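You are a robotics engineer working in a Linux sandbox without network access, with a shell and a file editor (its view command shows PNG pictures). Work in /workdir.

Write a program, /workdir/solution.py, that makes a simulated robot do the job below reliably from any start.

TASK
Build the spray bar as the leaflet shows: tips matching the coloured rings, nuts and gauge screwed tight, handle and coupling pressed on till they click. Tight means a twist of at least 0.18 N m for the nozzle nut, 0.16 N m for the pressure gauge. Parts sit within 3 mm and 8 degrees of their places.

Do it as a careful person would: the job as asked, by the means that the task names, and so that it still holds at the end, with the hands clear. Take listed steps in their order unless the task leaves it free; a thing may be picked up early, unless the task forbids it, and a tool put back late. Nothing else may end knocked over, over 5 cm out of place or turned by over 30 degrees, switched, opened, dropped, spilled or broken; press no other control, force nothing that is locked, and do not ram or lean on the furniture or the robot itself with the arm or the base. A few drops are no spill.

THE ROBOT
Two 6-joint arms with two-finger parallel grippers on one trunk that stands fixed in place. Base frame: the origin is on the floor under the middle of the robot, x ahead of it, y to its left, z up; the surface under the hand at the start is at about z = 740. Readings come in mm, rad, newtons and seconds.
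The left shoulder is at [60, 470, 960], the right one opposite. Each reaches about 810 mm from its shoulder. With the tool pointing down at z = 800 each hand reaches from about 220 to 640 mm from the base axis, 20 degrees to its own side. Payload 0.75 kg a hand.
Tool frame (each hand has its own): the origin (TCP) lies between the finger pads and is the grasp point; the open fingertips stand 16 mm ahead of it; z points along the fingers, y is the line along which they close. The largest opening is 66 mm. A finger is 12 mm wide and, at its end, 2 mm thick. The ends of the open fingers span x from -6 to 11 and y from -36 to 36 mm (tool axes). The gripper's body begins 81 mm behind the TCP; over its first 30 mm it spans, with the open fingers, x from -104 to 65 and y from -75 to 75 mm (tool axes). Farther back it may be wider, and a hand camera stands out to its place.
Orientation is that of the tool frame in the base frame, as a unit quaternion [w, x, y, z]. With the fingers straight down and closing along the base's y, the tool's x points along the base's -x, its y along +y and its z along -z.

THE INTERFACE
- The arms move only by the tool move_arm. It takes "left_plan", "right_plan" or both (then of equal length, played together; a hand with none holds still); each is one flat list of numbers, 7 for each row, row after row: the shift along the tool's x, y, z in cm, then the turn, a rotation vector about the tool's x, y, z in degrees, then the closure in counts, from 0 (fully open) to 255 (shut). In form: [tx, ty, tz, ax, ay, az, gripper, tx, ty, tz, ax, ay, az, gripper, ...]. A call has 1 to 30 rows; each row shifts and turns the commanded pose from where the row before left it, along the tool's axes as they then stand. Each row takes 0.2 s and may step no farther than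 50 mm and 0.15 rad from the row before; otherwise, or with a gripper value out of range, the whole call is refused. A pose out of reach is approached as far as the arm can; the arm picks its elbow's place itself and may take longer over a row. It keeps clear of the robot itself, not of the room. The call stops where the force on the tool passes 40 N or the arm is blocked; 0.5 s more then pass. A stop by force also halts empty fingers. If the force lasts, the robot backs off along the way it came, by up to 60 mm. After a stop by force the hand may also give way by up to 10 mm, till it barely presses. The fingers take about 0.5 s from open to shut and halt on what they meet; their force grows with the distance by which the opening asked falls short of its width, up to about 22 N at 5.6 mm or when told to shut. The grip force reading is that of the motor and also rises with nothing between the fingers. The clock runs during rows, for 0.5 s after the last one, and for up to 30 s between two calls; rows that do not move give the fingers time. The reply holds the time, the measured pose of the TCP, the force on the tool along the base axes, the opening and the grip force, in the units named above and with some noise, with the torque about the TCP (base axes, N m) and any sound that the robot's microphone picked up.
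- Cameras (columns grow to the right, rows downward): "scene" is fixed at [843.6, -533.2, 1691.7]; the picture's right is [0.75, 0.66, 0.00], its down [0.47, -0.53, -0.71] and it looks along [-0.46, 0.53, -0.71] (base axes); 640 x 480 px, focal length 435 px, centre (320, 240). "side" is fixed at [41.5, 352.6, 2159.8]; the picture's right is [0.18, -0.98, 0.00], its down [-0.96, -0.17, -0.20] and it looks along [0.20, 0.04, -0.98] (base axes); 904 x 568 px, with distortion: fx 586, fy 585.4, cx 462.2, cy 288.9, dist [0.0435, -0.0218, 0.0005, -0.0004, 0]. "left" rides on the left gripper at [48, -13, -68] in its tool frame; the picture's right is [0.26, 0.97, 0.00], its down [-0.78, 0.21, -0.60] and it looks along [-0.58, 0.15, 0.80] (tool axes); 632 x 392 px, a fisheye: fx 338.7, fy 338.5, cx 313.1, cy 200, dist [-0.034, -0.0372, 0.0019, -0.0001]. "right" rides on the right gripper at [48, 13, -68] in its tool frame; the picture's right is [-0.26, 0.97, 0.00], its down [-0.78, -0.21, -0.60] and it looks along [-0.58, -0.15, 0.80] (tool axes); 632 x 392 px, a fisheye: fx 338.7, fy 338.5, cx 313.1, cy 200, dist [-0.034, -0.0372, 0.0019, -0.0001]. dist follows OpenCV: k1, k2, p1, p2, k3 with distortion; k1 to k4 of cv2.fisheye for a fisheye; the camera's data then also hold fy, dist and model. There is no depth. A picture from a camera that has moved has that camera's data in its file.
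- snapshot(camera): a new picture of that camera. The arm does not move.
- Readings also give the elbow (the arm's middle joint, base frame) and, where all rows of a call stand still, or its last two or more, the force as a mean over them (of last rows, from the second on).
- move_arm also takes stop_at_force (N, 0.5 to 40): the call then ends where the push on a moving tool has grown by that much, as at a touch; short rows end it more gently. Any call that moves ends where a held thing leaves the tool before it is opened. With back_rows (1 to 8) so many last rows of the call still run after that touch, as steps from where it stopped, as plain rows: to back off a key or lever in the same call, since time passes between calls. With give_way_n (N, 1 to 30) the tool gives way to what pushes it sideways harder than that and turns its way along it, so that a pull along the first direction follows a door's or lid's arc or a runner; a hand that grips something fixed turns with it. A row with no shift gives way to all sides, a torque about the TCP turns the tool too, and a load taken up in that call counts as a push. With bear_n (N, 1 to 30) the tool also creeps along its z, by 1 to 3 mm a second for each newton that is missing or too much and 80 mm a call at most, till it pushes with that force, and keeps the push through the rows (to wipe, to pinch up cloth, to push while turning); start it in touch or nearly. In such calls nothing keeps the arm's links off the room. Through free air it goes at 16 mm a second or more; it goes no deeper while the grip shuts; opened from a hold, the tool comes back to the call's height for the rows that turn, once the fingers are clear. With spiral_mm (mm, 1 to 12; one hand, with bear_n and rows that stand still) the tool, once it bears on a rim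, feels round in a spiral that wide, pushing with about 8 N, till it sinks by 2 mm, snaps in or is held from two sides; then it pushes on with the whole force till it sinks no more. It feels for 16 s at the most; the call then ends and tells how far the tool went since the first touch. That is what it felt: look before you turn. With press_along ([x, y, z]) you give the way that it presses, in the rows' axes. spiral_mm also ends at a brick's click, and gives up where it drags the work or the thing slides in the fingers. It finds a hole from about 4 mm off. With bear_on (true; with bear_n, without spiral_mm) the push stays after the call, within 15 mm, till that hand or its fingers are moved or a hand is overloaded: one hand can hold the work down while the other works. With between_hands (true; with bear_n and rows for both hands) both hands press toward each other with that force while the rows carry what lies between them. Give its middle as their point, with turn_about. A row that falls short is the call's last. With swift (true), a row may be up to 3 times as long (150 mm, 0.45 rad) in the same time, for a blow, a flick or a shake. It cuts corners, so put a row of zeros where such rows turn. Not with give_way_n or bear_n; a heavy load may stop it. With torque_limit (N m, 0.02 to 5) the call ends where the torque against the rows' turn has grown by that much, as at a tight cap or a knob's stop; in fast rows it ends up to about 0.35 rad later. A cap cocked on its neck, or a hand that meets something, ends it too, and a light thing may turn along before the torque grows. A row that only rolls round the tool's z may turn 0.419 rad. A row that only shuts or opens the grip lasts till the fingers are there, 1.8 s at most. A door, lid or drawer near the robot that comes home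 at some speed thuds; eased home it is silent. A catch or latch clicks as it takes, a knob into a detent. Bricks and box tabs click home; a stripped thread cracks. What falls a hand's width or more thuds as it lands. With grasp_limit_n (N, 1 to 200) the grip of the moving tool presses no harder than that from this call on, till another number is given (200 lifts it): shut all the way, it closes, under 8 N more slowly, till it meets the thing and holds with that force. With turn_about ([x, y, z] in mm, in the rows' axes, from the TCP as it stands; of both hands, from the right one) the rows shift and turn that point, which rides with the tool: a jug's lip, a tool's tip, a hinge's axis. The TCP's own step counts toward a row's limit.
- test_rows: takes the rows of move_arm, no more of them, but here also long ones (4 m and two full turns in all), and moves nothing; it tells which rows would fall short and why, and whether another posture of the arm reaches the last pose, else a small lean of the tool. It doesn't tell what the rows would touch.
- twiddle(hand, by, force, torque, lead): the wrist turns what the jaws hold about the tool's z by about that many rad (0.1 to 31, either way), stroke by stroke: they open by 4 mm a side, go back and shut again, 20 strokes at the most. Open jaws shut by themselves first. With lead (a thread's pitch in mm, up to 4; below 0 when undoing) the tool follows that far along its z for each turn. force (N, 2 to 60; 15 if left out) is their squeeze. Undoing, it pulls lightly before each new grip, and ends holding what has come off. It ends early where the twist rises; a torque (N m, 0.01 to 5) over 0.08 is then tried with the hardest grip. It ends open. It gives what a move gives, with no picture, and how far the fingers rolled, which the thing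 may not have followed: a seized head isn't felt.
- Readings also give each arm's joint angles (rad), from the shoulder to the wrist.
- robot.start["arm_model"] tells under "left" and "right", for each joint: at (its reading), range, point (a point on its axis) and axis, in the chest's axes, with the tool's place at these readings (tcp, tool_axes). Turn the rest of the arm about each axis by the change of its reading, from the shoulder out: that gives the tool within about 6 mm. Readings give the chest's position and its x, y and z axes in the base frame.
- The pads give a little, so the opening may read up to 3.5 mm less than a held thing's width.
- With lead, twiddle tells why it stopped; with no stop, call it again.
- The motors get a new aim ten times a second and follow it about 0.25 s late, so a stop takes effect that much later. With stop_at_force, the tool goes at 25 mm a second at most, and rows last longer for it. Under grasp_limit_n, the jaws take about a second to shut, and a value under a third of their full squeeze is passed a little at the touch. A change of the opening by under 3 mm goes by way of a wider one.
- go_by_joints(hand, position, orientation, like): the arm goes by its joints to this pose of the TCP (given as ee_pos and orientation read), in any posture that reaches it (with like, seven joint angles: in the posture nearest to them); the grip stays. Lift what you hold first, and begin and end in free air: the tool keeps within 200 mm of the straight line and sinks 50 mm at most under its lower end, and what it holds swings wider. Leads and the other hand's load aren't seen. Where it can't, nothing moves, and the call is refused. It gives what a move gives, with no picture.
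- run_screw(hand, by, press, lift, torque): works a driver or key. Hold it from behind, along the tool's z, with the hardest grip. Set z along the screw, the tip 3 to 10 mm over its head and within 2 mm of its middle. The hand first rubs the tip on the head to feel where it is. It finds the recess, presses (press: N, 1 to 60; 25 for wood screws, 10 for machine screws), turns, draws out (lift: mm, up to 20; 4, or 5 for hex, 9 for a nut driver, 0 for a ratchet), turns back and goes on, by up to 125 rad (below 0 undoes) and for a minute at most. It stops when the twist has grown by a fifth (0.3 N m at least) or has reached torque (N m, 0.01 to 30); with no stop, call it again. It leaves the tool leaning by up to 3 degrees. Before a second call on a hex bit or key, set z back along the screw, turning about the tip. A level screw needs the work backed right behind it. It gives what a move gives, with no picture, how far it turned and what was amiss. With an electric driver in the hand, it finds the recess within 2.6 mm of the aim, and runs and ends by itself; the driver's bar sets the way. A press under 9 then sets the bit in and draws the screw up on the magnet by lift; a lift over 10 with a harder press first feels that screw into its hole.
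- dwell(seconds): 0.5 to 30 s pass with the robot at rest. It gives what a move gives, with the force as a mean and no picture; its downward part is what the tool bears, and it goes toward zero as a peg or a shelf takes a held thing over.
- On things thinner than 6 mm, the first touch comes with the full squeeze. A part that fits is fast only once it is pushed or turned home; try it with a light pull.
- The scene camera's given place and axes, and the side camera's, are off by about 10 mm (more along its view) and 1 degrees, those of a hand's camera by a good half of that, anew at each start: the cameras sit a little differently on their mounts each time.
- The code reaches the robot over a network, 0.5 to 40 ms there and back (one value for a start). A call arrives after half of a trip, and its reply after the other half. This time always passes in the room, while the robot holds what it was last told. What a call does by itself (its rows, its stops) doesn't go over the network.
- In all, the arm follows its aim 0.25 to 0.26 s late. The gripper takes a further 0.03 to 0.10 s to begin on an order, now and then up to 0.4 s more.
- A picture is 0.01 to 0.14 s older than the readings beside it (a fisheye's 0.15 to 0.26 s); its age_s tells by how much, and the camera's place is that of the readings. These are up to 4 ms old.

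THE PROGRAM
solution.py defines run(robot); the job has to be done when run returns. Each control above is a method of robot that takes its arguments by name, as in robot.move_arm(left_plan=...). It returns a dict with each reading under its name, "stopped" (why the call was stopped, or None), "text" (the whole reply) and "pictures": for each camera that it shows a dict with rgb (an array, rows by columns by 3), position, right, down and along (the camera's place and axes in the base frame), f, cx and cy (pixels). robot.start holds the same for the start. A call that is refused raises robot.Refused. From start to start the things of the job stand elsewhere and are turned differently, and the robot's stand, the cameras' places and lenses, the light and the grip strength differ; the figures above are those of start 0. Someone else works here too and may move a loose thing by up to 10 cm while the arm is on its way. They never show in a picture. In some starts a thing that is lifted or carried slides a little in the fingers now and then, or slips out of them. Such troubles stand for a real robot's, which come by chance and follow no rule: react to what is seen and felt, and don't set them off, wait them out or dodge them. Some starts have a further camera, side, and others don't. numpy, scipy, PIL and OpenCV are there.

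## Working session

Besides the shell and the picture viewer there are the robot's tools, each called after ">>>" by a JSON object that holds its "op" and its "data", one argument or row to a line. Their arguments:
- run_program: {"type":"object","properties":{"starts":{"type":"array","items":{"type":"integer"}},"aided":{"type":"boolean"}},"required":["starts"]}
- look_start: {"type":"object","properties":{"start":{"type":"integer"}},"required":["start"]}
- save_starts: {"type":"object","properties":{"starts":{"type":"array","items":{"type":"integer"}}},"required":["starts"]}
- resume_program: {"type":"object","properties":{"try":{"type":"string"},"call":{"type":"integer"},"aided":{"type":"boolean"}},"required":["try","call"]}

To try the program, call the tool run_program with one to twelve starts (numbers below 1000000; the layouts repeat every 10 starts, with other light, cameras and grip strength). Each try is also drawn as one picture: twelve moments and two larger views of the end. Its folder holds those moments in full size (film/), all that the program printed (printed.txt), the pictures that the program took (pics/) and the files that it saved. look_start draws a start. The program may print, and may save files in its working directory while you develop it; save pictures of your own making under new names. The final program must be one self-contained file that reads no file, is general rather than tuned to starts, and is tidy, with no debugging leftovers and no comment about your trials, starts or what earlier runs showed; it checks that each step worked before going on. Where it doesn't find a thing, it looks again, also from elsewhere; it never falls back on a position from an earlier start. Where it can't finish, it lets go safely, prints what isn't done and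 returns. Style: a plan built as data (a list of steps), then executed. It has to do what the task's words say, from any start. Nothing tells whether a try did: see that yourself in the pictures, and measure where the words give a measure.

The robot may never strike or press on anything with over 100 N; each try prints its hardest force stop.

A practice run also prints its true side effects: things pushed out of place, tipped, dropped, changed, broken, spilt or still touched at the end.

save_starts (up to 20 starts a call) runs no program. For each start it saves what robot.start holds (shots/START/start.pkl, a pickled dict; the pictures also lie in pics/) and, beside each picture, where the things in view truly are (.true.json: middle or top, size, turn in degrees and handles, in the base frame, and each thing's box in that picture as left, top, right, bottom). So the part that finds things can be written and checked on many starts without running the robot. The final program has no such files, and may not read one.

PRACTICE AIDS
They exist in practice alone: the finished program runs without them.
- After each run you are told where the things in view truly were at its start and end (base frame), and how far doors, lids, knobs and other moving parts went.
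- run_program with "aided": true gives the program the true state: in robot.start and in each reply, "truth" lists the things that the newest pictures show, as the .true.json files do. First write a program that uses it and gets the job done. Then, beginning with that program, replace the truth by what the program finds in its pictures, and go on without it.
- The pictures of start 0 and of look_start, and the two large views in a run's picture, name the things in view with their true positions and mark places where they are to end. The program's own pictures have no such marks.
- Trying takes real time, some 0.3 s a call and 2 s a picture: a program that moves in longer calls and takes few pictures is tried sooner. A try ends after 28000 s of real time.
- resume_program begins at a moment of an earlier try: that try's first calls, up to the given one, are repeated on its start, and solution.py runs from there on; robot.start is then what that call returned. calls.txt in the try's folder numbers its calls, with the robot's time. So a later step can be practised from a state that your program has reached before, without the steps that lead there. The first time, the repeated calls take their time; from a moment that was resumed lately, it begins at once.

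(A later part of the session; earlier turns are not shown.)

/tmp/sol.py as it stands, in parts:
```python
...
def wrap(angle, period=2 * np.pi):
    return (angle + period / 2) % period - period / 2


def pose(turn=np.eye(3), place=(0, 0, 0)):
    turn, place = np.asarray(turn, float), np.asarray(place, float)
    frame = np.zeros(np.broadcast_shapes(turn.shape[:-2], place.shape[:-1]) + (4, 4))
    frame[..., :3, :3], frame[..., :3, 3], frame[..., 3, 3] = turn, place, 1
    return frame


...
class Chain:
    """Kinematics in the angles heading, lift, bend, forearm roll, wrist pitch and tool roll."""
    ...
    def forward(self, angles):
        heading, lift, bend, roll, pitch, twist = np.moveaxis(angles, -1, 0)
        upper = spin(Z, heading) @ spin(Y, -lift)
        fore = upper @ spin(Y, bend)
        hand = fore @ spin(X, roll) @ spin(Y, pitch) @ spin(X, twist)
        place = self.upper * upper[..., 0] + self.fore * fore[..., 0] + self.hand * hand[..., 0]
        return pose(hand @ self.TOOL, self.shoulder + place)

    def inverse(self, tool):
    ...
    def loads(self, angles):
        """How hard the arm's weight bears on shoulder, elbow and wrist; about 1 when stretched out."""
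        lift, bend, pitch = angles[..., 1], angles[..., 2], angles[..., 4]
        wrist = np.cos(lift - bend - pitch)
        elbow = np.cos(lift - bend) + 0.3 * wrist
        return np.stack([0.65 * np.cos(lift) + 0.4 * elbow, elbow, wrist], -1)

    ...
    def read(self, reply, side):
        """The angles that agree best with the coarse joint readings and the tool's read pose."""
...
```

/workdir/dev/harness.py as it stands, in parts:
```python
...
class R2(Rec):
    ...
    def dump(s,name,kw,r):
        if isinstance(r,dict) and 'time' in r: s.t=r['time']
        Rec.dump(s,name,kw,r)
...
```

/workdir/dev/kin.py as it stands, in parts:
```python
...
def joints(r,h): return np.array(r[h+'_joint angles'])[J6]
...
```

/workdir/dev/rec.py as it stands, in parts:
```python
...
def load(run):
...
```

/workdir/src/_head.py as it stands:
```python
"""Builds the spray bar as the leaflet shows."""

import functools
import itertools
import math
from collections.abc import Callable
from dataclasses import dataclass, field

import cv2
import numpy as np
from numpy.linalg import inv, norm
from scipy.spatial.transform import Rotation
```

View /workdir/runs/027_start48/film.png

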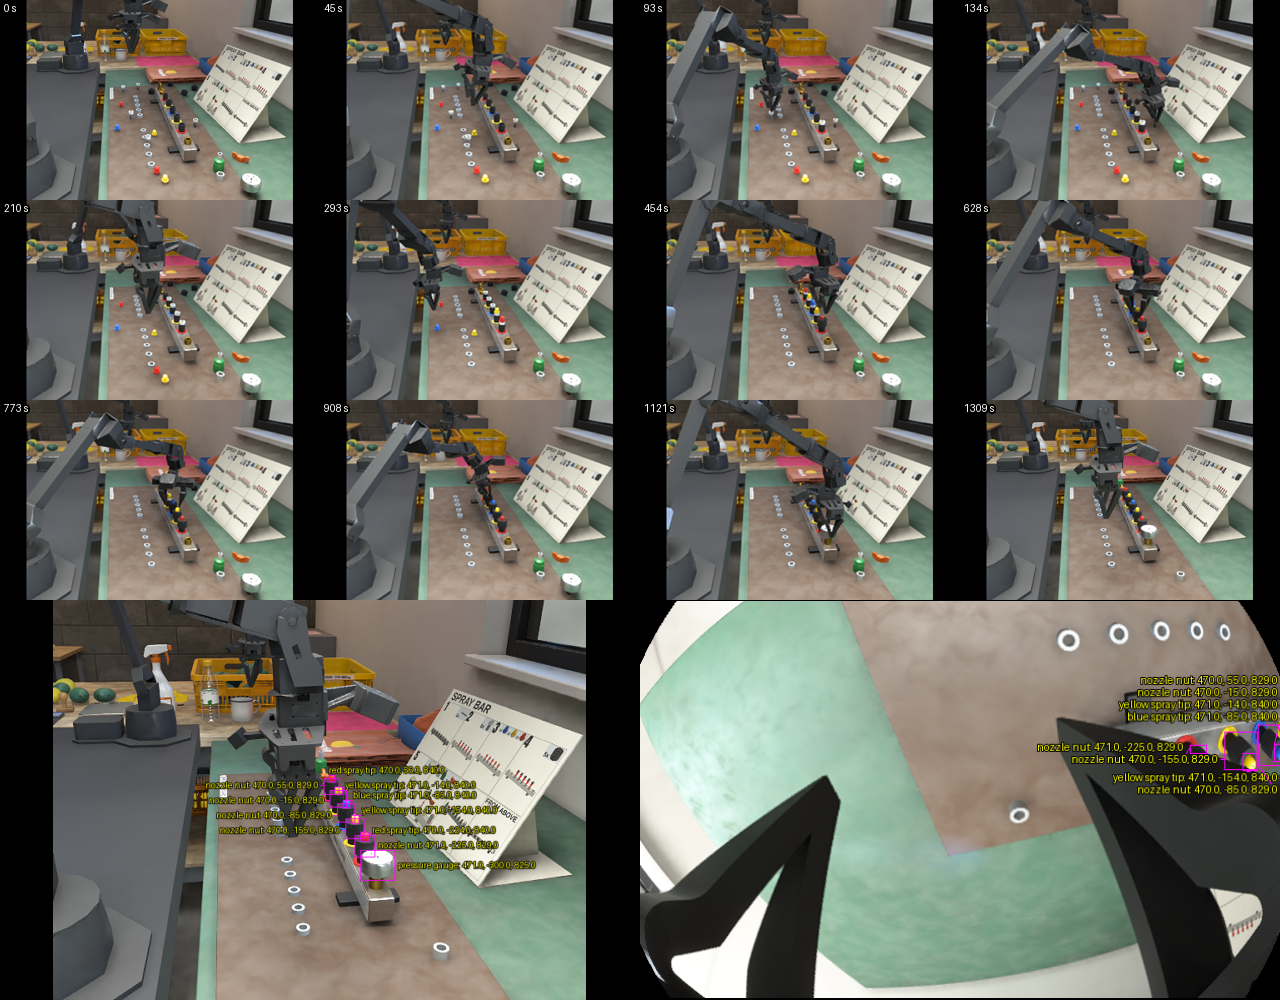

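>>> {"op": "run_program", "data": {
  "starts": [51,64]
}}

```text
start 51: the program ran to its end; ended at 715 s after 403 calls; force stops 0; side effects: none; picture: runs/028_start51/film.png
truly, at the start (base frame, mm): nozzle strainer middle [398.0, 362.0, 764.0], turned 109.0 degrees; red spray tip middle [616.0, 7.0, 759.0], turned 15.0 degrees; nozzle strainer middle [399.0, 459.0, 756.0], turned 32.0 degrees; yellow spray tip middle [353.0, -351.0, 759.0], turned -123.0 degrees; nozzle strainer middle [438.0, 7.0, 764.0], turned 101.0 degrees; blue spray tip middle [318.0, -190.0, 759.0], turned -80.0 degrees; nozzle strainer middle [342.0, 270.0, 764.0], turned -167.0 degrees; yellow spray tip middle [423.0, -35.0, 759.0], turned -20.0 degrees; nozzle strainer middle [596.0, 213.0, 764.0], turned -70.0 degrees; red spray tip middle [392.0, -97.0, 759.0], turned -23.0 degrees; nozzle nut middle [675.0, 178.0, 752.0], turned 45.0 degrees; nozzle nut middle [432.0, 302.0, 760.0], turned -144.0 degrees; nozzle nut middle [357.0, 95.0, 760.0], turned -19.0 degrees; nozzle nut middle [695.0, 256.0, 752.0], turned 89.0 degrees; nozzle nut middle [523.0, 378.0, 760.0], turned -177.0 degrees; pressure gauge middle [589.0, -481.0, 771.0], turned 81.0 degrees
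truly, at the end (base frame, mm): nozzle strainer middle [498.0, -13.0, 818.0], turned -162.0 degrees; red spray tip middle [623.0, -12.0, 757.0], turned 28.0 degrees; nozzle strainer middle [505.0, -82.0, 818.0], turned 116.0 degrees; yellow spray tip middle [511.0, -152.0, 840.0], turned -117.0 degrees; nozzle strainer middle [516.0, -222.0, 818.0], turned 83.0 degrees; blue spray tip middle [506.0, -82.0, 840.0], turned -120.0 degrees; nozzle strainer middle [511.0, -152.0, 818.0], turned 142.0 degrees; yellow spray tip middle [498.0, -13.0, 840.0], turned 54.0 degrees; nozzle strainer middle [492.0, 56.0, 818.0], turned -94.0 degrees; red spray tip middle [516.0, -222.0, 840.0], turned -47.0 degrees; nozzle nut middle [675.0, 178.0, 752.0], turned 45.0 degrees; nozzle nut middle [432.0, 302.0, 760.0], turned -144.0 degrees; nozzle nut middle [357.0, 95.0, 760.0], turned -19.0 degrees; nozzle nut middle [695.0, 256.0, 752.0], turned 89.0 degrees; nozzle nut middle [523.0, 378.0, 760.0], turned -177.0 degrees; pressure gauge middle [589.0, -481.0, 771.0], turned 81.0 degrees
lay out the parts: the fingers did not close on the red tip as they should
lay out the parts: the fingers did not close on the red tip as they should
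put the matching tip in nozzle 5: the fingers did not close on the red tip as they should
put the matching tip in nozzle 5: the fingers did not close on the red tip as they should
put the matching tip in nozzle 5: the fingers did not close on the red tip as they should
put the matching tip in nozzle 5: the fingers did not close on the red tip as they should
put the matching tip in nozzle 5: the fingers did not close on the red tip as they should
put the matching tip in nozzle 5: the fingers did not close on the red tip as they should
put the matching tip in nozzle 5: the fingers did not close on the red tip as they should
put the matching tip in nozzle 5: the fingers did not close on the red tip as they should
left: 15 real 1019 s

start 64: the program ran to its end; ended at 1437 s after 830 calls; force stops 0; side effects: none; picture: runs/028_start64/film.png
truly, at the start (base frame, mm): nozzle strainer middle [315.0, 4.0, 764.0], turned 10.0 degrees; red spray tip middle [625.0, -156.0, 759.0], turned -142.0 degrees; nozzle strainer middle [607.0, 412.0, 764.0], turned -50.0 degrees; yellow spray tip middle [396.0, -342.0, 759.0], turned -36.0 degrees; nozzle strainer middle [615.0, 286.0, 764.0], turned -35.0 degrees; blue spray tip middle [489.0, -501.0, 748.0], turned 172.0 degrees; nozzle strainer middle [369.0, -41.0, 764.0], turned -131.0 degrees; yellow spray tip middle [686.0, -323.0, 751.0], turned -90.0 degrees; nozzle strainer middle [356.0, 350.0, 764.0], turned -54.0 degrees; red spray tip middle [359.0, 81.0, 759.0], turned 48.0 degrees; nozzle nut middle [329.0, 195.0, 760.0], turned -136.0 degrees; nozzle nut middle [481.0, 387.0, 760.0], turned -165.0 degrees; nozzle nut middle [385.0, 34.0, 760.0], turned 8.0 degrees; nozzle nut middle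 [698.0, 313.0, 752.0], turned -115.0 degrees; nozzle nut middle [329.0, 249.0, 760.0], turned 80.0 degrees; pressure gauge middle [618.0, -307.0, 771.0], turned 101.0 degrees
truly, at the end (base frame, mm): nozzle strainer middle [520.0, -174.0, 818.0], turned -22.0 degrees; red spray tip middle [520.0, 105.0, 840.0], turned -93.0 degrees; nozzle strainer middle [520.0, 36.0, 818.0], turned -95.0 degrees; yellow spray tip middle [519.0, -104.0, 840.0], turned -15.0 degrees; nozzle strainer middle [520.0, 105.0, 818.0], turned -61.0 degrees; blue spray tip middle [521.0, -35.0, 840.0], turned -63.0 degrees; nozzle strainer middle [520.0, -104.0, 818.0], turned -143.0 degrees; yellow spray tip middle [520.0, 36.0, 840.0], turned -45.0 degrees; nozzle strainer middle [520.0, -35.0, 818.0], turned 135.0 degrees; red spray tip middle [520.0, -174.0, 840.0], turned 23.0 degrees; nozzle nut middle [520.0, -104.0, 829.0], turned -177.0 degrees; nozzle nut middle [520.0, -34.0, 829.0], turned -58.0 degrees; nozzle nut middle [520.0, -174.0, 829.0], turned -27.0 degrees; nozzle nut middle [520.0, 106.0, 829.0], turned -176.0 degrees; nozzle nut middle [520.0, 36.0, 829.0], turned -92.0 degrees; pressure gauge middle [519.0, -249.0, 825.0], turned 134.0 degrees
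put the matching tip in nozzle 3: the blue tip is not as it was seen before
put the matching tip in nozzle 5: the fingers did not close on the red tip as they should
put a nut on nozzle 3: the nut is not as it was seen before
left: 0 real 2572 s
```

```bash
cd /workdir; python dev/sum.py 028_start51 028_start64; cat dev/tr.sh; bash dev/tr.sh 028_start51 13 75
```

```text
== 028_start51

0 0s find the bar and read its rings:
13 22s lay out the parts: g g g g g g g g g make_room ('red tip', '(96.5 91.0 7.4)') slide_bar g c39.9 set_aside ('red tip', '(96.5 91.4 7.0)') L(96,91)9.9 g46 c0.0 !!the fingers did not close on the red tip as they should[53] make_room ('red tip', '(97.0 90.8 6.8)') set_aside ('red tip', '(97.0 90.8 6.8)') L(97,91)11.4 g46 c0.0 !!the fingers did not close on the red tip as they should[65] g g g g13 g g g g g13 g make_room ('red tip', '(97.0 90.8 6.8)')
84 158s strainer 1: R(-82,92)0.7 g g15 c18.6 g ok 0.74 t1.2
105 196s strainer 2: L(-178,354)4.0 g g c18.6 c17.9 g g R(-179,84)0.0 g g c18.2 c17.9 g ok 0.79 t1.3
142 254s strainer 3: L(-121,543)4.3 g g39 c18.2 c17.9 g40 ok 0.68 t0.8
161 287s strainer 4: L(-123,446)1.7 g25 c18.6 c17.9 g25 g26 ok 0.75 t1.0
181 317s strainer 5: L(75,298)0.4 g c18.2 c17.9 g ok 0.73 t0.6
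199 343s tip 1: R(-128,-12)0.4 g g c12.2 c11.8 g ok 0.73 t0.8
217 371s tip 2: R(-167,-266)0.0 g c12.2 c11.4 g ok 0.66 t0.7
237 398s tip 3: R(-202,-105)0.3 g c12.2 c11.4 g ok 0.68 t0.3
257 426s tip 4: R(-98,50)1.3 g21 c12.2 c11.8 g20 ok 0.75 t0.4
274 452s tip 5: g g g g16 g18 L(97,91)14.9 make_room ('red tip', '(97.0 90.8 6.8)') g46 c0.0 !!the fingers did not close on the red tip as they should[291] g g g g L(97,91)16.3 make_room ('red tip', '(97.0 90.8 6.8)') g g46 c0.0 !!the fingers did not close on the red tip as they should[308] g17 g g L(97,91)17.5 make_room ('red tip', '(97.0 90.8 6.8)') g46 c0.0 !!the fingers did not close on the red tip as they should[323] g14 g g L(97,91)19.1 make_room ('red tip', '(97.0 90.8 6.8)') g46 c0.0 !!the fingers did not close on the red tip as they should[338] g g16 g g L(97,91)21.2 make_room ('red tip', '(97.0 90.8 6.8)') g g46 c0.0 !!the fingers did not close on the red tip as they should[355] g g g g L(97,91)21.3 make_room ('red tip', '(97.0 90.8 6.8)') g g46 c0.0 !!the fingers did not close on the red tip as they should[372] g13 L(97,91)23.1 make_room ('red tip', '(97.0 90.8 6.8)') g46 c0.8 !!the fingers did not close on the red tip as they should[386] g13 g g L(97,91)25.6 make_room ('red tip', '(97.0 90.8 6.8)') g46 c0.0 !!the fingers did not close on the red tip as they should[401] END g
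== 028_start64

0 0s find the bar and read its rings:
15 28s lay out the parts: g g g g g g g g g g g g18 g g
40 99s strainer 1: R(-205,39)0.0 g c18.3 c17.9 g ok 0.68 t0.8
58 130s strainer 2: R(-152,-6)0.3 g c18.3 c17.9 g g ok 0.77 t0.7
85 170s strainer 3: L(-163,385)3.1 g g30 c17.9 c17.6 g30 ok 0.78 t1.2
108 209s strainer 4: L(87,447)1.2 g21 c18.7 c17.9 g20 ok 0.75 t1.2
130 241s strainer 5: L(96,321)0.3 g c18.7 c17.9 g ok 0.77 t1.7
149 267s tip 1: R(-161,116)1.3 g g20 c12.1 c11.3 g20 ok 0.65 t0.5
167 296s tip 2: R(-124,-307)0.3 g c12.1 c11.7 g ok 0.69 t0.4
190 329s tip 3: R(-31,-462)7.6 g49 !!the blue tip is not as it was seen before[192] R(-30,-460)13.2 make_room ('blue tip', '(-30.5 -460.0 1.9)') g48 c12.1 c11.7 g60 ok 0.92 t0.6
213 371s tip 4: R(166,-288)5.2 g30 c12.5 c11.3 g30 ok 0.79 t0.1
231 399s tip 5: R(105,-121)6.0 g25 c17.9 !!the fingers did not close on the red tip as they should[239] R(106,-121)6.1 g20 c12.1 c11.7 g20 L(-214,63)0.3 g g c12.1 c11.7 g ok 0.78 t0.4
274 470s nut 1: R(-135,69)0.5 g g c29.6 g ok 0.60 t0.4
300 510s T 1: g c29.6 c29.2 c29.6 ok 0.60 t0.5
325 564s nut 2: L(-192,228)4.3 g g c30.0 c29.6 g g R(-214,19)0.4 g g c30.4 c29.6 g ok 0.70 t0.4
363 629s T 2: g20 c29.6 c29.2 c30.0 c29.2 c30.0 c29.2 ok 0.58 t0.3
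402 713s nut 3: L(-192,284)3.3 g g30 !!the nut is not as it was seen before[405] g g14 g L(-38,422)3.3 g34 c30.0 c29.2 g35 g35 g40 g41 g54 g54 g54 ok 0.76 t0.3
488 833s T 3: g g30 c29.2 c29.2 c29.6 c30.0 c29.6 c29.2 c29.2 c29.6 ok 0.53 t0.2
538 933s nut 4: L(-191,284)1.4 g g20 c30.4 c30.0 g20 ok 0.66 t0.4
564 973s T 4: g30 c29.2 c30.0 c29.2 c29.6 c30.0 c29.2 c29.6 c29.6 ok 0.47 t0.2
615 1070s nut 5: L(182,348)2.2 g25 c30.0 c29.2 g25 ok 0.69 t0.3
637 1100s T 5: g c29.6 c29.2 c29.6 c29.6 c29.2 c29.6 ok 0.53 t0.1
677 1184s put the gauge in its port: R(99,-272)0.3 g g c47.2 c46.4 g ok 0.60 t1.0
695 1212s tighten the gauge: g c49.1 c48.4 c48.8 c48.8 ok 0.59 t0.2
745 1307s press the coupling on: R(147,-398)4.4 g15 c29.2 c28.5 g15 L(-174,34)0.0 g g c29.6 c28.9 g ok 0.62 t0.4
787 1370s press the handle on: R(-186,-370)4.0 g g c51.5 c51.1 g L(-213,22)0.0 g g c15.6 c15.2 g ok 0.68 t0.7 END g
#!/bin/bash
# tr.sh run from to [kind]
awk -F'[][ ]' -v a=$2 -v b=$3 '$2>=a && $2<=b' /workdir/runs/$1/trace.txt | grep -v -e barfit -e ' board' | python -c "
import sys,re
k='$4'
for r in sys.stdin:
    if ' look ' in r:
        h=re.match(r'.*?cpu \S+',r)[0]; r=h+' '+' '.join(m[0] for m in re.finditer(r'(?:\w+ tip|strainer|nut|handle|gauge|coupling) [\d.]+ \(.*?\)(?: t\d+)?',r) if k and k in m[0])
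    print(re.sub(' +',' ',r.rstrip()).replace('glide to','>')[:190])
"
[13 22s] mount 0.89 (40.8 -11.3 -66.4)
[13 22s] easel 0.65 (178.3 -2.2 1.6)
[13 22s] STEP lay out the parts
[14 34s] go left (-92.2 276.8 235.8) lean 6 miss (-0.7 0.6 -4.0) q [-0.59 0.92 1. -0.12 1.63 -0.34]
[15 34s] look left bar (0.4 -0.3 0.2) 0.12 cpu 1.0
[16 37s] go left (-76.3 349.5 233.4) lean 7 miss (-0.2 -1.1 0.4) q [-0.43 1.01 1.14 -0.14 1.58 -0.48]
[17 37s] look left bar (1.1 -0.3 -0.0) 0.31 cpu 0.8
[18 40s] go left (-188.1 518.4 242.2) lean 6 miss (-1.9 -0.3 -1.2) q [-0.15 1.64 1.89 -0. 1.31 -0.15]
[19 42s] go right (-96.6 -323.4 161.1) lean 1 miss (1.6 0.2 3.4) q [ 0.21 1.25 1.73 -0.1 1.04 0.34]
[20 42s] look right bar (-0.1 0.9 0.2) 0.24 cpu 1.1
[21 46s] go right (-30.2 -311.6 198.2) lean 11 miss (-0.5 0.4 -0.2) q [ 0.22 1.2 1.55 -0.11 1. 0.08]
[22 46s] look right bar (0.1 0.8 0.3) 0.09 cpu 0.6
[23 49s] go right (-154.1 -267.4 201.9) lean 11 miss (0.4 0.7 -2.0) q [ 0.4 1.29 1.66 -0.07 1.37 0.1 ]
[24 49s] look right bar (-1.3 0.4 0.1) 0.33 cpu 0.4
[25 52s] go right (1.4 -167.6 183.6) lean 3 miss (1.5 0.4 4.3) q [ 0.49 0.76 0.88 -0.11 1.48 -0.36]
[26 52s] look right bar (-0.3 0.2 -0.3) 0.23 cpu 0.5
[27 55s] go right (-190.2 -340.8 242.9) lean 5 miss (-0.0 -0.6 -4.5) q [0.14 1.63 1.9 0. 1.3 0.14]
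[28 58s] go left (-139.0 431.7 145.1) lean 1 miss (2.2 -0.8 3.4) q [-0.33 1.27 1.81 -0.08 1.05 1.37]
[29 58s] look left bar (0.2 -2.4 -0.5) -0.42 cpu 1.6
[29 58s] make_room ('red tip', '(96.5 91.0 7.4)')
[29 58s] slide_bar
[30 64s] go left (1.9 232.0 138.2) lean 5 miss (-1.2 -1.2 -1.5) q [-0.55 0.56 0.68 -0.16 1.44 0.98]
[31 66s] > (2.0 233.6 40.0) miss (1.2 1.5 0.4) Fz 4.0 w 52.8
[32 67s] > (2.0 233.6 32.0) miss (0.2 1.5 -0.9) Fz 2.3 w 52.8
[33 69s] closed 39.9 32.9 (1.2 235.6 29.9)
[34 71s] > (-43.0 231.4 32.0) miss (8.0 5.9 -2.0) Fz -8.0 w 39.9
[37 76s] > (-34.5 237.8 119.8) miss (-0.6 0.6 -1.6) Fz -7.1 w 52.8
[38 76s] look left bar (-14.9 0.9 -0.7) 5.03 cpu 0.7
[38 76s] set_aside ('red tip', '(96.5 91.4 7.0)')
[38 76s] route red tip (96.5 91.4 7.0) left cost 9.9 goals 6 cpu 1.4
[39 81s] go left (45.9 161.4 106.8) lean 46 miss (-0.1 -1.6 1.6) q [-0.54 0.64 1.14 -0.82 0.44 0.92]
[40 81s] look left bar (-15.3 1.1 -0.2) 5.11 cpu 0.5
[41 83s] > (98.4 88.9 60.3) miss (0.7 0.3 0.5) Fz 3.8 w 27.0
[42 84s] > (98.4 88.9 23.3) miss (2.2 -2.3 4.1) Fz 1.7 w 27.0
[43 86s] > (98.4 88.9 15.3) miss (-2.2 1.8 -4.0) Fz 2.8 w 27.0
[44 87s] > (98.4 88.9 30.3) miss (-0.2 -0.2 -0.5) Fz -8.3 w 27.0
[45 88s] > (98.4 88.9 23.3) miss (-2.4 -0.8 -2.4) Fz 4.9 w 27.0
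[46 90s] > (98.4 88.9 15.3) miss (2.3 -0.1 3.7) Fz 5.9 w 27.0
[47 91s] > (98.4 88.9 30.3) miss (-1.2 1.5 -4.4) Fz -9.8 w 27.0
[48 92s] > (98.4 88.9 23.3) miss (0.7 -0.0 4.2) Fz 4.5 w 27.0
[49 93s] > (98.4 88.9 15.3) miss (1.9 -0.8 2.1) Fz 4.6 w 27.0
[50 94s] > (98.4 88.9 15.3) miss (-2.4 1.6 -5.0) Fz -8.9 w 27.0
[51 96s] closed 0.0 0.1 (95.5 89.9 10.8)
[53 99s] TROUBLE the fingers did not close on the red tip as they should
[54 100s] > (94.9 90.4 54.9) miss (-1.8 1.8 -5.7) Fz -7.8 w 27.0
[54 100s] make_room ('red tip', '(97.0 90.8 6.8)')
[54 100s] set_aside ('red tip', '(97.0 90.8 6.8)')
[54 100s] route red tip (97.0 90.8 6.8) left cost 11.4 goals 10 cpu 1.9
[55 106s] go left (45.7 161.1 106.5) lean 46 miss (-0.4 1.0 -9.2) q [-0.54 0.62 1.14 -0.82 0.43 0.92]
[56 106s] look left bar (-15.2 1.6 -0.0) 4.98 cpu 0.6
[57 108s] > (98.4 88.9 60.3) miss (-0.3 -1.5 13.6) Fz 2.3 w 27.0
[58 110s] > (98.4 88.9 23.3) miss (0.8 -1.4 0.7) Fz 5.3 w 27.0
[59 111s] > (98.4 88.9 15.3) miss (-1.5 2.2 -5.7) Fz 4.5 w 27.0
[60 112s] > (98.4 88.9 30.3) miss (1.2 1.5 0.1) Fz -8.1 w 27.0
[61 114s] > (98.4 88.9 23.3) miss (3.0 -1.5 5.9) Fz 5.1 w 27.0
[62 115s] > (98.4 88.9 15.3) miss (-1.1 -0.7 -1.4) Fz 3.6 w 27.0
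[63 117s] closed 0.0 25.7 (95.8 89.9 8.4)
[65 120s] TROUBLE the fingers did not close on the red tip as they should
[66 121s] > (95.7 90.5 52.9) miss (-3.1 2.1 -7.1) Fz -6.4 w 27.0
[67 125s] go left (-56.7 535.0 200.4) lean 3 miss (-1.3 -2.7 -1.0) q [ 0.02 1.15 1.47 -0.16 1.3 2.06]
[68 125s] look left bar (-15.4 0.8 -1.1) 5.08 cpu 2.2
[69 130s] go left (-33.0 502.5 139.8) lean 4 miss (-2.0 1.5 0.2) q [-0.1 1.03 1.49 -0.03 1.11 2.14]
[70 130s] look left bar (-15.4 0.8 -0.0) 5.08 cpu 2.0
[71 135s] go left (-188.7 517.9 242.7) lean 6 miss (1.6 2.1 -3.5) q [-0.14 1.62 1.89 0. 1.3 -0.13]
[72 138s] go right (-110.3 -235.9 201.9) lean 13 miss (-0.5 1.1 3.3) q [ 0.41 1.13 1.43 -0.01 1.45 0.33]
[73 138s] look right bar (-15.2 2.5 0.0) 5.02 cpu 0.5
[74 140s] go right (-146.8 -127.7 189.0) lean 5 miss (1.4 -3.2 -1.7) q [ 0.7 1.11 1.46 -0.03 1.27 0.59]
[75 140s] look right bar (-15.1 2.6 -0.3) 5.13 cpu 0.5
```

```bash
cd /workdir; cat dev/u14.py dev/u15.py; bash dev/tr.sh 028_start51 38 66 "red tip" | grep look;  bash dev/tr.sh 028_start51 274 340 "red tip" | grep -e look -e closed; python dev/u15.py 028_start51 38 40 56 283
```

```text
from tools import *
V=noted(sys.argv[1]); P=np.array(eval(sys.argv[2]),float).reshape(-1,3); ims=[]
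for k,n in enumerate(map(int,sys.argv[3:])):
    v=min(V,key=lambda v:abs(v.n-n)); v.free=v.lens; p=P[min(k,len(P)-1)]
    ims+=[draw(v,[],s=2.6,crop=(p,60),gamma=.7),draw(v,v.items,s=2.6,crop=(p,60),text=str(v.n),gamma=.7)]
save(ims,4)
from tools import *
V=noted(sys.argv[1]); ims=[]
for n in map(int,sys.argv[2:]):
    v=min(V,key=lambda v:abs(v.n-n)); v.free=v.lens
    ims+=[draw(v,v.items+[(BOARD,np.eye(4))],s=1,text=str(v.n),gamma=.7)]
save(ims,2)
[38 76s] look left bar (-14.9 0.9 -0.7) 5.03 cpu 0.7 red tip 0.69 (96.5 91.4 7.0)
[40 81s] look left bar (-15.3 1.1 -0.2) 5.11 cpu 0.5 red tip 0.80 (97.0 90.8 6.8)
[56 106s] look left bar (-15.2 1.6 -0.0) 4.98 cpu 0.6 red tip 0.49 (97.0 90.8 6.8)
[274 452s] look right bar (-15.0 2.6 0.4) 5.25 cpu 0.1
[276 456s] look right bar (-15.0 2.6 0.0) 5.25 cpu 0.2
[278 459s] look right bar (-15.0 2.6 0.0) 5.25 cpu 0.4
[281 465s] look left bar (-15.0 2.6 0.0) 5.25 cpu 0.5
[283 469s] look left bar (-14.4 2.5 0.2) 4.50 cpu 0.3 red tip 0.23 (97.0 90.8 6.8)
[285 474s] look left bar (-15.7 3.4 0.4) 4.88 cpu 0.4 red tip 0.31 (97.0 90.8 6.8)
[289 481s] closed 0.0 23.3 (96.4 88.8 10.2)
[294 488s] look left bar (-15.7 3.4 0.0) 4.88 cpu 0.3 red tip 0.24 (97.0 90.8 6.8)
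[297 495s] look right bar (-15.2 2.3 0.9) 4.97 cpu 0.8
[299 499s] look right bar (-15.0 3.4 0.5) 4.76 cpu 0.9
[302 511s] look left bar (-15.7 3.3 0.4) 4.80 cpu 0.5 red tip 0.30 (97.0 90.8 6.8)
[306 518s] closed 0.0 25.3 (96.6 91.5 9.7)
[311 524s] look left bar (-16.0 3.8 -0.2) 4.63 cpu 0.3
[313 528s] look left bar (-16.0 0.8 -0.1) 5.04 cpu 1.5 red tip 0.21 (97.0 90.8 6.8)
[315 531s] look left bar (-15.0 -1.2 -0.3) 5.33 cpu 1.5 red tip 0.27 (97.0 90.8 6.8)
[317 541s] look left bar (-15.5 2.6 -0.0) 4.86 cpu 0.7 red tip 0.32 (97.0 90.8 6.8)
[321 548s] closed 0.0 16.1 (96.3 88.7 10.1)
[326 555s] look left bar (-15.5 2.6 -0.0) 4.86 cpu 0.6
[328 558s] look left bar (-15.5 2.6 -0.0) 4.86 cpu 0.1
[330 561s] look left bar (-15.2 0.2 0.2) 5.24 cpu 1.4 red tip 0.27 (97.0 90.8 6.8)
[332 570s] look left bar (-15.7 3.3 0.5) 5.01 cpu 0.8 red tip 0.34 (97.0 90.8 6.8)
[336 578s] closed 0.0 25.4 (97.1 89.3 11.6)
```

View /workdir/v/a.png

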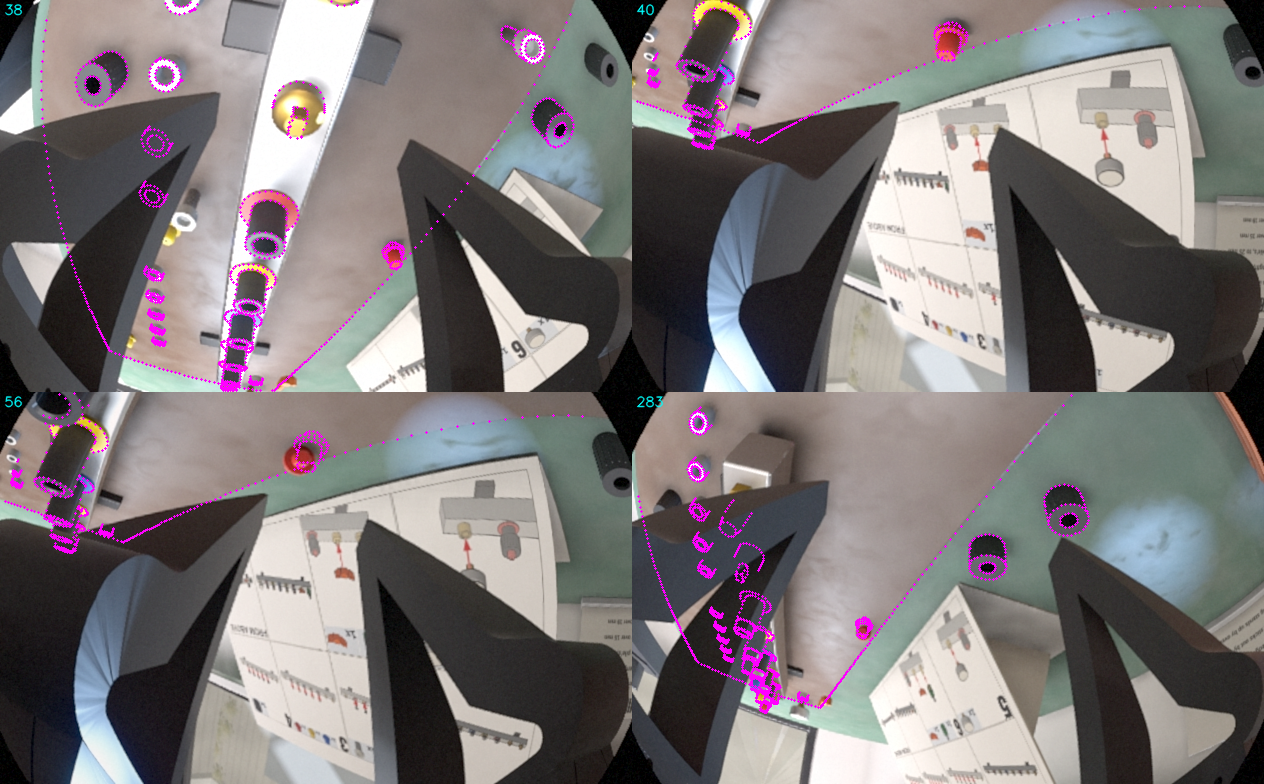

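```bash
cd /workdir; cat dev/rec.py dev/lib.py; cat src/b_chain.py; cp -r src /tmp/src028
```

```text
"""Development only: records every call and reply."""
import pickle, time, numpy as np
class Rec:
    def __init__(s, robot):
        s.r=robot; s.start=robot.start; s.Refused=robot.Refused; s.n=0
        s.f=open('log.pkl','wb'); s.dump('start',{},robot.start)
    def dump(s,name,kw,r):
        pickle.dump((s.n,name,kw,r),s.f); s.f.flush()
    def note(s,name,data):
        s.dump('note',{'name':name},data)
    def __getattr__(s,name):
        def call(**kw):
            r=getattr(s.r,name)(**kw); s.n+=1; s.dump(name,kw,r); return r
        return call
def load(run):
    import glob
    if isinstance(run,int): run=glob.glob(f'/workdir/runs/{run:03d}_*')[0]
    out=[]
    with open(run+'/log.pkl','rb') as f:
        while True:
            try: out.append(pickle.load(f))
            except (EOFError,pickle.UnpicklingError): break
    return out
"""Development only: loads the source files into one namespace."""
import glob as _g
for _f in ['/workdir/src/_head.py']+sorted(_g.glob('/workdir/src/[a-z]_*.py')):
    exec(compile(open(_f).read(),_f,'exec'),globals())
np.set_printoptions(precision=2,suppress=True,linewidth=200)
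# ---------------------------------------------------------------- one arm's joints

class Chain:
    """Kinematics in the angles heading, lift, bend, forearm roll, wrist pitch and tool roll."""

    JOINTS = [0, 1, 3, 4, 5, 6]
    TOOL = spin(Y, -np.pi / 2) @ DOWN

    def __init__(self, start, side):
        model = start["arm_model"][side]
        chest = pose(np.transpose(start["chest axes"]), start["chest position"])
        points = apply(chest, model["point"])[self.JOINTS]
        tool = chest @ pose(nearest_rotation(np.transpose(model["tool_axes"])), model["tcp"])
        self.shoulder = points[1]
        self.upper, self.fore, self.hand = np.linalg.norm(
            [points[2] - points[1], points[4] - points[2], tool[:3, 3] - points[4]], axis=1)
        angles = self.inverse(tool)
        ways = slope(lambda a: gap(self.forward(a), tool), angles)[1][3:].T
        self.sign = np.sign(np.sum(ways * np.array(model["axis"])[self.JOINTS], 1))
        self.zero = angles - self.sign * np.array(model["at"])[self.JOINTS]
        ends = self.zero[:, None] + self.sign[:, None] * np.array(model["range"])[self.JOINTS]
        self.low, self.high = ends.min(1) + 0.06, ends.max(1) - 0.06
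        self.low[[1, 2, 4]] = self.low[1] - 0.03, 0.3, 0.25

    def forward(self, angles):
        heading, lift, bend, roll, pitch, twist = np.moveaxis(angles, -1, 0)
        upper = spin(Z, heading) @ spin(Y, -lift)
        fore = upper @ spin(Y, bend)
        hand = fore @ spin(X, roll) @ spin(Y, pitch) @ spin(X, twist)
        place = self.upper * upper[..., 0] + self.fore * fore[..., 0] + self.hand * hand[..., 0]
        return pose(hand @ self.TOOL, self.shoulder + place)

    def inverse(self, tool):
        wrist = tool[..., :3, 3] - self.hand * tool[..., :3, 2] - self.shoulder
        span = np.linalg.norm(wrist, axis=-1)
        heading = np.arctan2(wrist[..., 1], wrist[..., 0])
        rise = np.arcsin(wrist[..., 2] / span)
        span = np.minimum(span, 0.995 * (self.upper + self.fore))
        up, down = (np.arccos(np.clip((a * a + span * span - b * b) / (2 * a * span), -1, 1))
                    for a, b in ((self.upper, self.fore), (self.fore, self.upper)))
        hand = spin(Y, rise - down) @ spin(Z, -heading) @ tool[..., :3, :3] @ self.TOOL.T
        return np.stack([heading, rise + up, up + down,
                         np.arctan2(hand[..., 1, 0], -hand[..., 2, 0]),
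                         np.arccos(np.clip(hand[..., 0, 0], -1, 1)),
                         np.arctan2(hand[..., 0, 1], hand[..., 0, 2])], -1)

    def loads(self, angles):
        """How hard the arm's weight bears on shoulder, elbow and wrist; about 1 when stretched out."""
        lift, bend, pitch = angles[..., 1], angles[..., 2], angles[..., 4]
        wrist = np.cos(lift - bend - pitch)
        elbow = np.cos(lift - bend) + 0.3 * wrist
        return np.stack([0.65 * np.cos(lift) + 0.4 * elbow, elbow, wrist], -1)

    def allows(self, angles):
        return np.all((angles > self.low) & (angles < self.high), -1)

    def read(self, reply, side):
        """The angles that agree best with the coarse joint readings and the tool's read pose."""
        angles = self.zero + self.sign * np.array(reply[side + "_joint angles"])[self.JOINTS]
        turn = Rotation.from_quat(np.roll(reply[side + "_orientation"], -1)).as_matrix()
        tool = pose(turn, reply[side + "_ee_pos"])
        noise = np.repeat([0.08, 0.0006], 3)
        miss, rate = slope(lambda a: gap(self.forward(a), tool) / noise, angles)
        return angles - np.linalg.solve(rate.T @ rate + np.eye(6) / 0.0007 ** 2, rate.T @ miss)
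```

```bash
cd /workdir; cat > dev/u19.py <<'E'
from tools import *
def joint_log(run):
    L=load('/workdir/runs/'+run); st=L[0][3]; out=[]
    ch={h:Chain(st,h) for h in('left','right')}; arms={h:Arm(type('R',(),{'start':st}),h) for h in ch}
    cmd={h:ch[h].forward(arms[h].aim) for h in ch}; q={h:arms[h].angles for h in ch}
    for n,name,kw,r in L:
        if name!='move_arm': continue
        for h in ch:
            if h+'_plan' in kw:
                rows=np.reshape(kw[h+'_plan'],(-1,7)); fr=[cmd[h]]
                for row in rows: fr.append(fr[-1]@pose(Rotation.from_rotvec(np.radians(row[3:6])).as_matrix(),row[:3]*10))
                cmd[h]=fr[-1]; a=ch[h].inverse(np.array(fr)); q1=ch[h].read(r,h)
                out.append(dict(n=n,h=h,aims=a,q0=q[h],q1=q1,F=r[h+'_force'],w=r[h+'_width'],t=r['time'],load=ch[h].loads(q1)[0],stopped=r['stopped'])); q[h]=q1
    return out,ch
if __name__=='__main__':
    J,ch=joint_log(sys.argv[1]); np.set_printoptions(precision=0)
    for j in J:
        if int(sys.argv[2])<=j['n']<=int(sys.argv[3]):
            a=j['aims']; print(j['n'],j['h'][0],len(a)-1,'daim',1000*(a[-1]-a[0]),'last',1000*(a[-1]-a[max(-4,-len(a))]),'dq',1000*(j['q1']-j['q0']),'lag',1000*((j['q1']-a[-1]+np.pi)%(2*np.pi)-np.pi),'load %.2f'%j['load'])
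E
python dev/u19.py 028_start51 39 63
```

```text
39 l 9 daim [  40. -109.  177. -692. -845.   92.] last [   4.  -30.   25. -121. -118.   12.] dq [  40.  -81.  154. -670. -835.   77.] lag [ -2. -11. -16.  24.  12. -22.] load 0.94
41 l 5 daim [ -56. -354. -596.  314.  156. -379.] last [ -32. -248. -416.  204.  122. -247.] dq [ -51. -359. -588.  305.  156. -373.] lag [  3. -16.  -7.  15.  12. -15.] load 1.09
42 l 5 daim [ -0. -70. -11. -56. -60.  65.] last [ -0. -48. -17. -33. -34.  39.] dq [ -0. -69. -14. -62. -63.  74.] lag [  3. -15. -11.   9.   8.  -6.] load 1.09
43 l 4 daim [ -0. -16.  19.  11.  -1. -13.] last [ -0. -16.   2.   5.  -1.  -6.] dq [ -1. -14.  12.  12.   0. -12.] lag [  2. -14. -18.  10.  10.  -6.] load 1.09
44 l 4 daim [  5.  63. -17.   9.  23. -13.] last [  1.  30. -17.   9.  16. -13.] dq [ -0.  25. -11.  21.  26. -30.] lag [ -3. -51. -11.  21.  13. -23.] load 1.09
45 l 3 daim [  1. -45.  19. -25. -23.  31.] last [  1. -45.  19. -25. -23.  31.] dq [  0. -10.  14. -36. -20.  37.] lag [ -4. -16. -17.  10.  16. -17.] load 1.09
46 l 4 daim [  1. -16. -32.  14.  -8.  -8.] last [  1. -17. -15.   9.  -7.  -2.] dq [  1. -17. -28.  27.  -1. -17.] lag [ -4. -17. -13.  22.  23. -26.] load 1.09
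47 l 3 daim [ 0. 65. 44. -8. 18. -3.] last [ 0. 65. 44. -8. 18. -3.] dq [  1.  34.  44. -16.  -3.  15.] lag [ -3. -49. -13.  14.   1.  -9.] load 1.09
48 l 3 daim [ -5. -49. -42.  13.   6.  -9.] last [ -5. -49. -42.  13.   6.  -9.] dq [ -0.  -8. -18.   4.   5.  -5.] lag [ 2. -8. 10.  5. -0. -4.] load 1.09
49 l 4 daim [ -1. -26. -12. -11. -14.  12.] last [ -1. -26. -12.  -5.  -7.   5.] dq [ -0. -31. -29.  -0.  -1.   0.] lag [  3. -13.  -6.  16.  13. -16.] load 1.09
50 l 3 daim [-1. 38. 34. -5. -6.  5.] last [-1. 38. 34. -5. -6.  5.] dq [ -1.   8.  34.  -7. -13.  10.] lag [  2. -43.  -6.  15.   6. -11.] load 1.09
51 l 1 daim [0. 0. 0. 0. 0. 0.] last [0. 0. 0. 0. 0. 0.] dq [-1.  1.  2. -2. -1. -2.] lag [  1. -42.  -4.  13.   4. -13.] load 1.09
52 l 3 daim [  1. -13.  10.   0.  -5.  -1.] last [  1. -13.  10.   0.  -5.  -1.] dq [ 0.  0.  0. -4.  0.  3.] lag [  0. -28. -13.   9.   9.  -9.] load 1.09
53 l 3 daim [0. 0. 0. 0. 0. 0.] last [0. 0. 0. 0. 0. 0.] dq [-0.  1.  4.  6. -1. -4.] lag [ -0. -28. -10.  14.   9. -13.] load 1.09
54 l 5 daim [  0. 105.  34.  56.  63. -64.] last [  0.  55.  10.  34.  41. -39.] dq [ -0.  88.  37.  51.  52. -60.] lag [ -0. -45.  -8.   9.  -2. -10.] load 1.08
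55 l 7 daim [  55.  320.  555. -319. -161.  380.] last [  5. -23.  65. -79. -47.  38.] dq [  55.  336.  547. -299. -147.  365.] lag [ -1. -29. -17.  29.  12. -26.] load 0.95
57 l 5 daim [ -57. -336. -598.  320.  166. -381.] last [ -32. -237. -417.  204.  128. -245.] dq [ -55. -309. -559.  294.  148. -360.] lag [ 1. -2. 23.  3. -6. -6.] load 1.08
58 l 5 daim [   8. -104.  -45.  -39.  -40.   49.] last [  2. -70. -35. -19. -19.  26.] dq [   3. -106.  -47.  -44.  -37.   58.] lag [-4. -4. 20. -2. -3.  4.] load 1.09
59 l 4 daim [ -0. -12.  20.  -0.  -8.  -9.] last [ -0. -12.   1.  -0.  -8.  -3.] dq [  2. -22.  -7.  12.   9. -22.] lag [ -2. -14.  -6.  10.  14. -10.] load 1.09
60 l 4 daim [-6. 75. 25. 20.  6.  3.] last [-2. 41. 21.  4.  7. -4.] dq [-1. 42. 20. 20. -1.  7.] lag [  2. -47. -10.  10.   7.  -7.] load 1.09
61 l 3 daim [ -0. -50. -27. -29. -12.   9.] last [ -0. -50. -27. -29. -12.   9.] dq [ -1. -17. -23. -12.  -2.  -6.] lag [  2. -14.  -7.  26.  16. -22.] load 1.09
62 l 5 daim [ -0. -17.  26. -19. -12.  19.] last [ -0. -11.   6. -13.  -8.  13.] dq [ -0. -16.  16. -34. -17.  30.] lag [  2. -14. -17.  11.  11. -11.] load 1.09
63 l 1 daim [0. 0. 0. 0. 0. 0.] last [0. 0. 0. 0. 0. 0.] dq [ 0. -5.  4.  5.  1. -4.] lag [  2. -18. -13.  16.  12. -15.] load 1.09
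```

```bash
cd /workdir; cat > dev/u20.py <<'E'
from u19 import *
import glob,os
D=[]
for run in ['028_start51','028_start64','027_start45','027_start48','026_start52','025_start41']:
    J,ch=joint_log(run)
    for j in J: j['run']=run; j['tool']=ch[j['h']].forward(j['q1']); j['cmd']=ch[j['h']].forward(j['aims'][-1])
    D+=J
print(ch['left'].low,ch['left'].high)
pickle.dump(D,open('/tmp/joints.pkl','wb'))
E
python dev/u20.py; cat > dev/u21.py <<'E'
from tools import *
D=pickle.load(open('/tmp/joints.pkl','rb'))
Q=np.array([j['q1'] for j in D]); L=np.array([wrap(j['q1']-j['aims'][-1],2*np.pi) for j in D])*1000
free=np.array([j['w']>20 and abs(j['F'][2])<12 for j in D])
np.set_printoptions(precision=1)
for k,name,bins in((4,'q4',[0,.4,.5,.6,.7,.8,1,1.2,1.4,1.6,2]),(2,'q2',[0,.4,.5,.6,.8,1,1.4,1.8,2.4]),(3,'q3',[-2,-1,-.7,-.4,-.1,.1,.4,.7,1,2]),(1,'q1',[0,.2,.3,.4,.5,.6,.8,1,1.3,2])):
    for a,b in zip(bins,bins[1:]):
        m=free&(Q[:,k]>a)&(Q[:,k]<=b)
        if m.sum()>2: print(name,a,b,m.sum(),'mean',L[m].mean(0),'sd',L[m].std(0))
E
python dev/u21.py
```

```text
[-3.    0.18  0.3  -2.99  0.25 -3.  ] [2.99 3.13 2.85 3.   2.14 2.99]
q4 0 0.4 21 mean [  2.4 -10.2   5.3  -3.4   2.2   6.7] sd [ 5.3 10.7 12.5 11.7  8.2 14.8]
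q4 0.4 0.5 99 mean [  1.  -15.7  -3.2   1.1   6.7  -0.7] sd [ 3.4 12.6 10.4  9.3  7.2 11.7]
q4 0.5 0.6 140 mean [  0.9 -18.5  -1.2   2.5   4.9  -2.8] sd [ 3.7 17.1 12.5  9.4  7.6 11.8]
q4 0.6 0.7 97 mean [ -0.2 -17.7  -4.2   2.5   5.3  -3.5] sd [ 3.9 15.2 15.4  9.   8.4 12.4]
q4 0.7 0.8 138 mean [  0.1 -18.8  -9.4  -0.7   6.4   0.2] sd [ 3.8 14.2 13.8  8.6  8.2 10.9]
q4 0.8 1 366 mean [  0.1 -16.8  -1.   -0.1   3.8  -1.7] sd [ 3.7 14.8 13.3  5.5  7.3  8.5]
q4 1 1.2 822 mean [  1.7 -16.6  -3.9   1.1   4.   -1.1] sd [ 4.4 13.6 13.9  4.6  8.2  8.5]
q4 1.2 1.4 730 mean [  1.4 -17.1  -1.7   0.7   2.5  -0.7] sd [ 4.5 14.2 16.3  3.8  9.7  8.6]
q4 1.4 1.6 212 mean [  0.3 -22.6  -5.4   1.2   3.8  -0.8] sd [ 3.2 16.  18.6  3.2  9.9  7.7]
q4 1.6 2 27 mean [  0.4 -20.    3.4   0.8  -2.2  -1.2] sd [ 3.3 15.9 18.3  3.8  9.2  5.4]
q2 0 0.4 5 mean [ -0.6 -25.8 -24.7   0.6  12.2  -1.8] sd [ 1.3 11.3 12.8  2.5  8.2  4.9]
q2 0.4 0.5 21 mean [ -0.3 -28.   -7.4   0.1   6.1  -1.1] sd [ 2.5 15.1 28.1  4.9 14.8 11.1]
q2 0.5 0.6 377 mean [  0.8 -24.5 -10.3   2.1   9.3  -1.7] sd [ 3.7 15.2 18.6  6.2  9.7  9.2]
q2 0.6 0.8 624 mean [  0.6 -20.7  -3.7   0.5   4.9  -0.7] sd [ 3.7 15.9 16.8  6.5  9.4  9.1]
q2 0.8 1 386 mean [  0.4 -19.9  -4.5   0.4   4.1  -1.4] sd [ 3.4 14.4 15.   5.9  8.3 11.5]
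q2 1 1.4 705 mean [  1.2 -14.2  -0.4   0.8   2.1  -1.5] sd [ 3.9 12.5 11.2  4.8  7.2  8.7]
q2 1.4 1.8 294 mean [  2.7 -11.5  -0.5   1.    1.2  -0.3] sd [ 4.8 11.2 10.5  4.1  6.3  7.1]
q2 1.8 2.4 240 mean [ 1.4 -9.6  3.   0.6 -0.7  0.1] sd [ 6.3  8.8 10.7  5.9  6.7  8.8]
q3 -1 -0.7 10 mean [  2.6 -23.2 -11.8   6.3   8.1  -2.9] sd [ 3.  11.5  8.4 12.9  3.6 13.9]
q3 -0.7 -0.4 213 mean [  0.3 -19.7  -5.5   3.2   7.   -2.5] sd [ 3.6 14.7 16.3  6.8  8.7  8.4]
q3 -0.4 -0.1 403 mean [  0.  -20.   -3.6   3.2   5.6  -3.7] sd [ 4.  15.6 16.1  6.7  9.2 11.6]
q3 -0.1 0.1 1591 mean [  1.3 -16.   -1.6   1.1   2.7  -1.4] sd [ 4.3 14.  13.2  4.2  8.   8.2]
q3 0.1 0.4 223 mean [  0.9 -19.3  -5.9  -1.1   4.6   0.6] sd [ 4.3 15.  19.1  4.5 11.3  8.1]
q3 0.4 0.7 143 mean [  2.9 -14.1  -1.8  -4.    2.5   4.4] sd [ 4.2 10.9 16.4  4.7  8.7  7.3]
q3 0.7 1 38 mean [  0.6 -29.1 -11.6  -7.1   6.2   6.3] sd [ 2.9 18.5 17.3  7.2  8.2  9.1]
q3 1 2 29 mean [ -0.2 -25.6 -25.2 -14.1  10.6  17.6] sd [ 2.2 11.4  5.9  6.9  3.9  8. ]
q1 0 0.2 10 mean [  1.3 -21.6  -8.5   9.8  10.9  -9.4] sd [ 2.8 10.1  6.6 10.2  4.7 10.4]
q1 0.2 0.3 103 mean [  1.3 -20.8  -3.2   2.2   8.1  -2.4] sd [ 2.9 15.3 10.6  9.   6.1  9.9]
q1 0.3 0.4 328 mean [  0.8 -20.7  -7.2   0.4   7.3   0. ] sd [ 4.2 14.7 19.4  5.9 10.4  8.8]
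q1 0.4 0.5 564 mean [  0.4 -21.8  -9.2   0.4   7.1  -0.4] sd [ 3.6 15.2 18.   6.8  9.6  9.7]
q1 0.5 0.6 347 mean [  0.6 -21.5  -1.5   1.1   2.9  -2.8] sd [ 3.6 16.5 14.1  4.7  8.5 10.7]
q1 0.6 0.8 657 mean [  1.2 -14.9  -0.4   0.9   2.   -1.6] sd [ 3.7 13.1 11.7  4.8  7.4  8.9]
q1 0.8 1 345 mean [  2.3 -12.4  -0.5   1.3   1.3  -0.5] sd [ 4.7 11.8 10.7  4.6  6.7  8.2]
q1 1 1.3 173 mean [  1.6 -10.4   2.3   1.2   0.8   0. ] sd [ 4.3 10.8 10.3  5.5  5.8  7.9]
q1 1.3 2 125 mean [  0.4 -11.4   5.4  -0.3  -2.   -0.2] sd [ 7.4  8.8 10.3  4.1  6.5  7.7]
```

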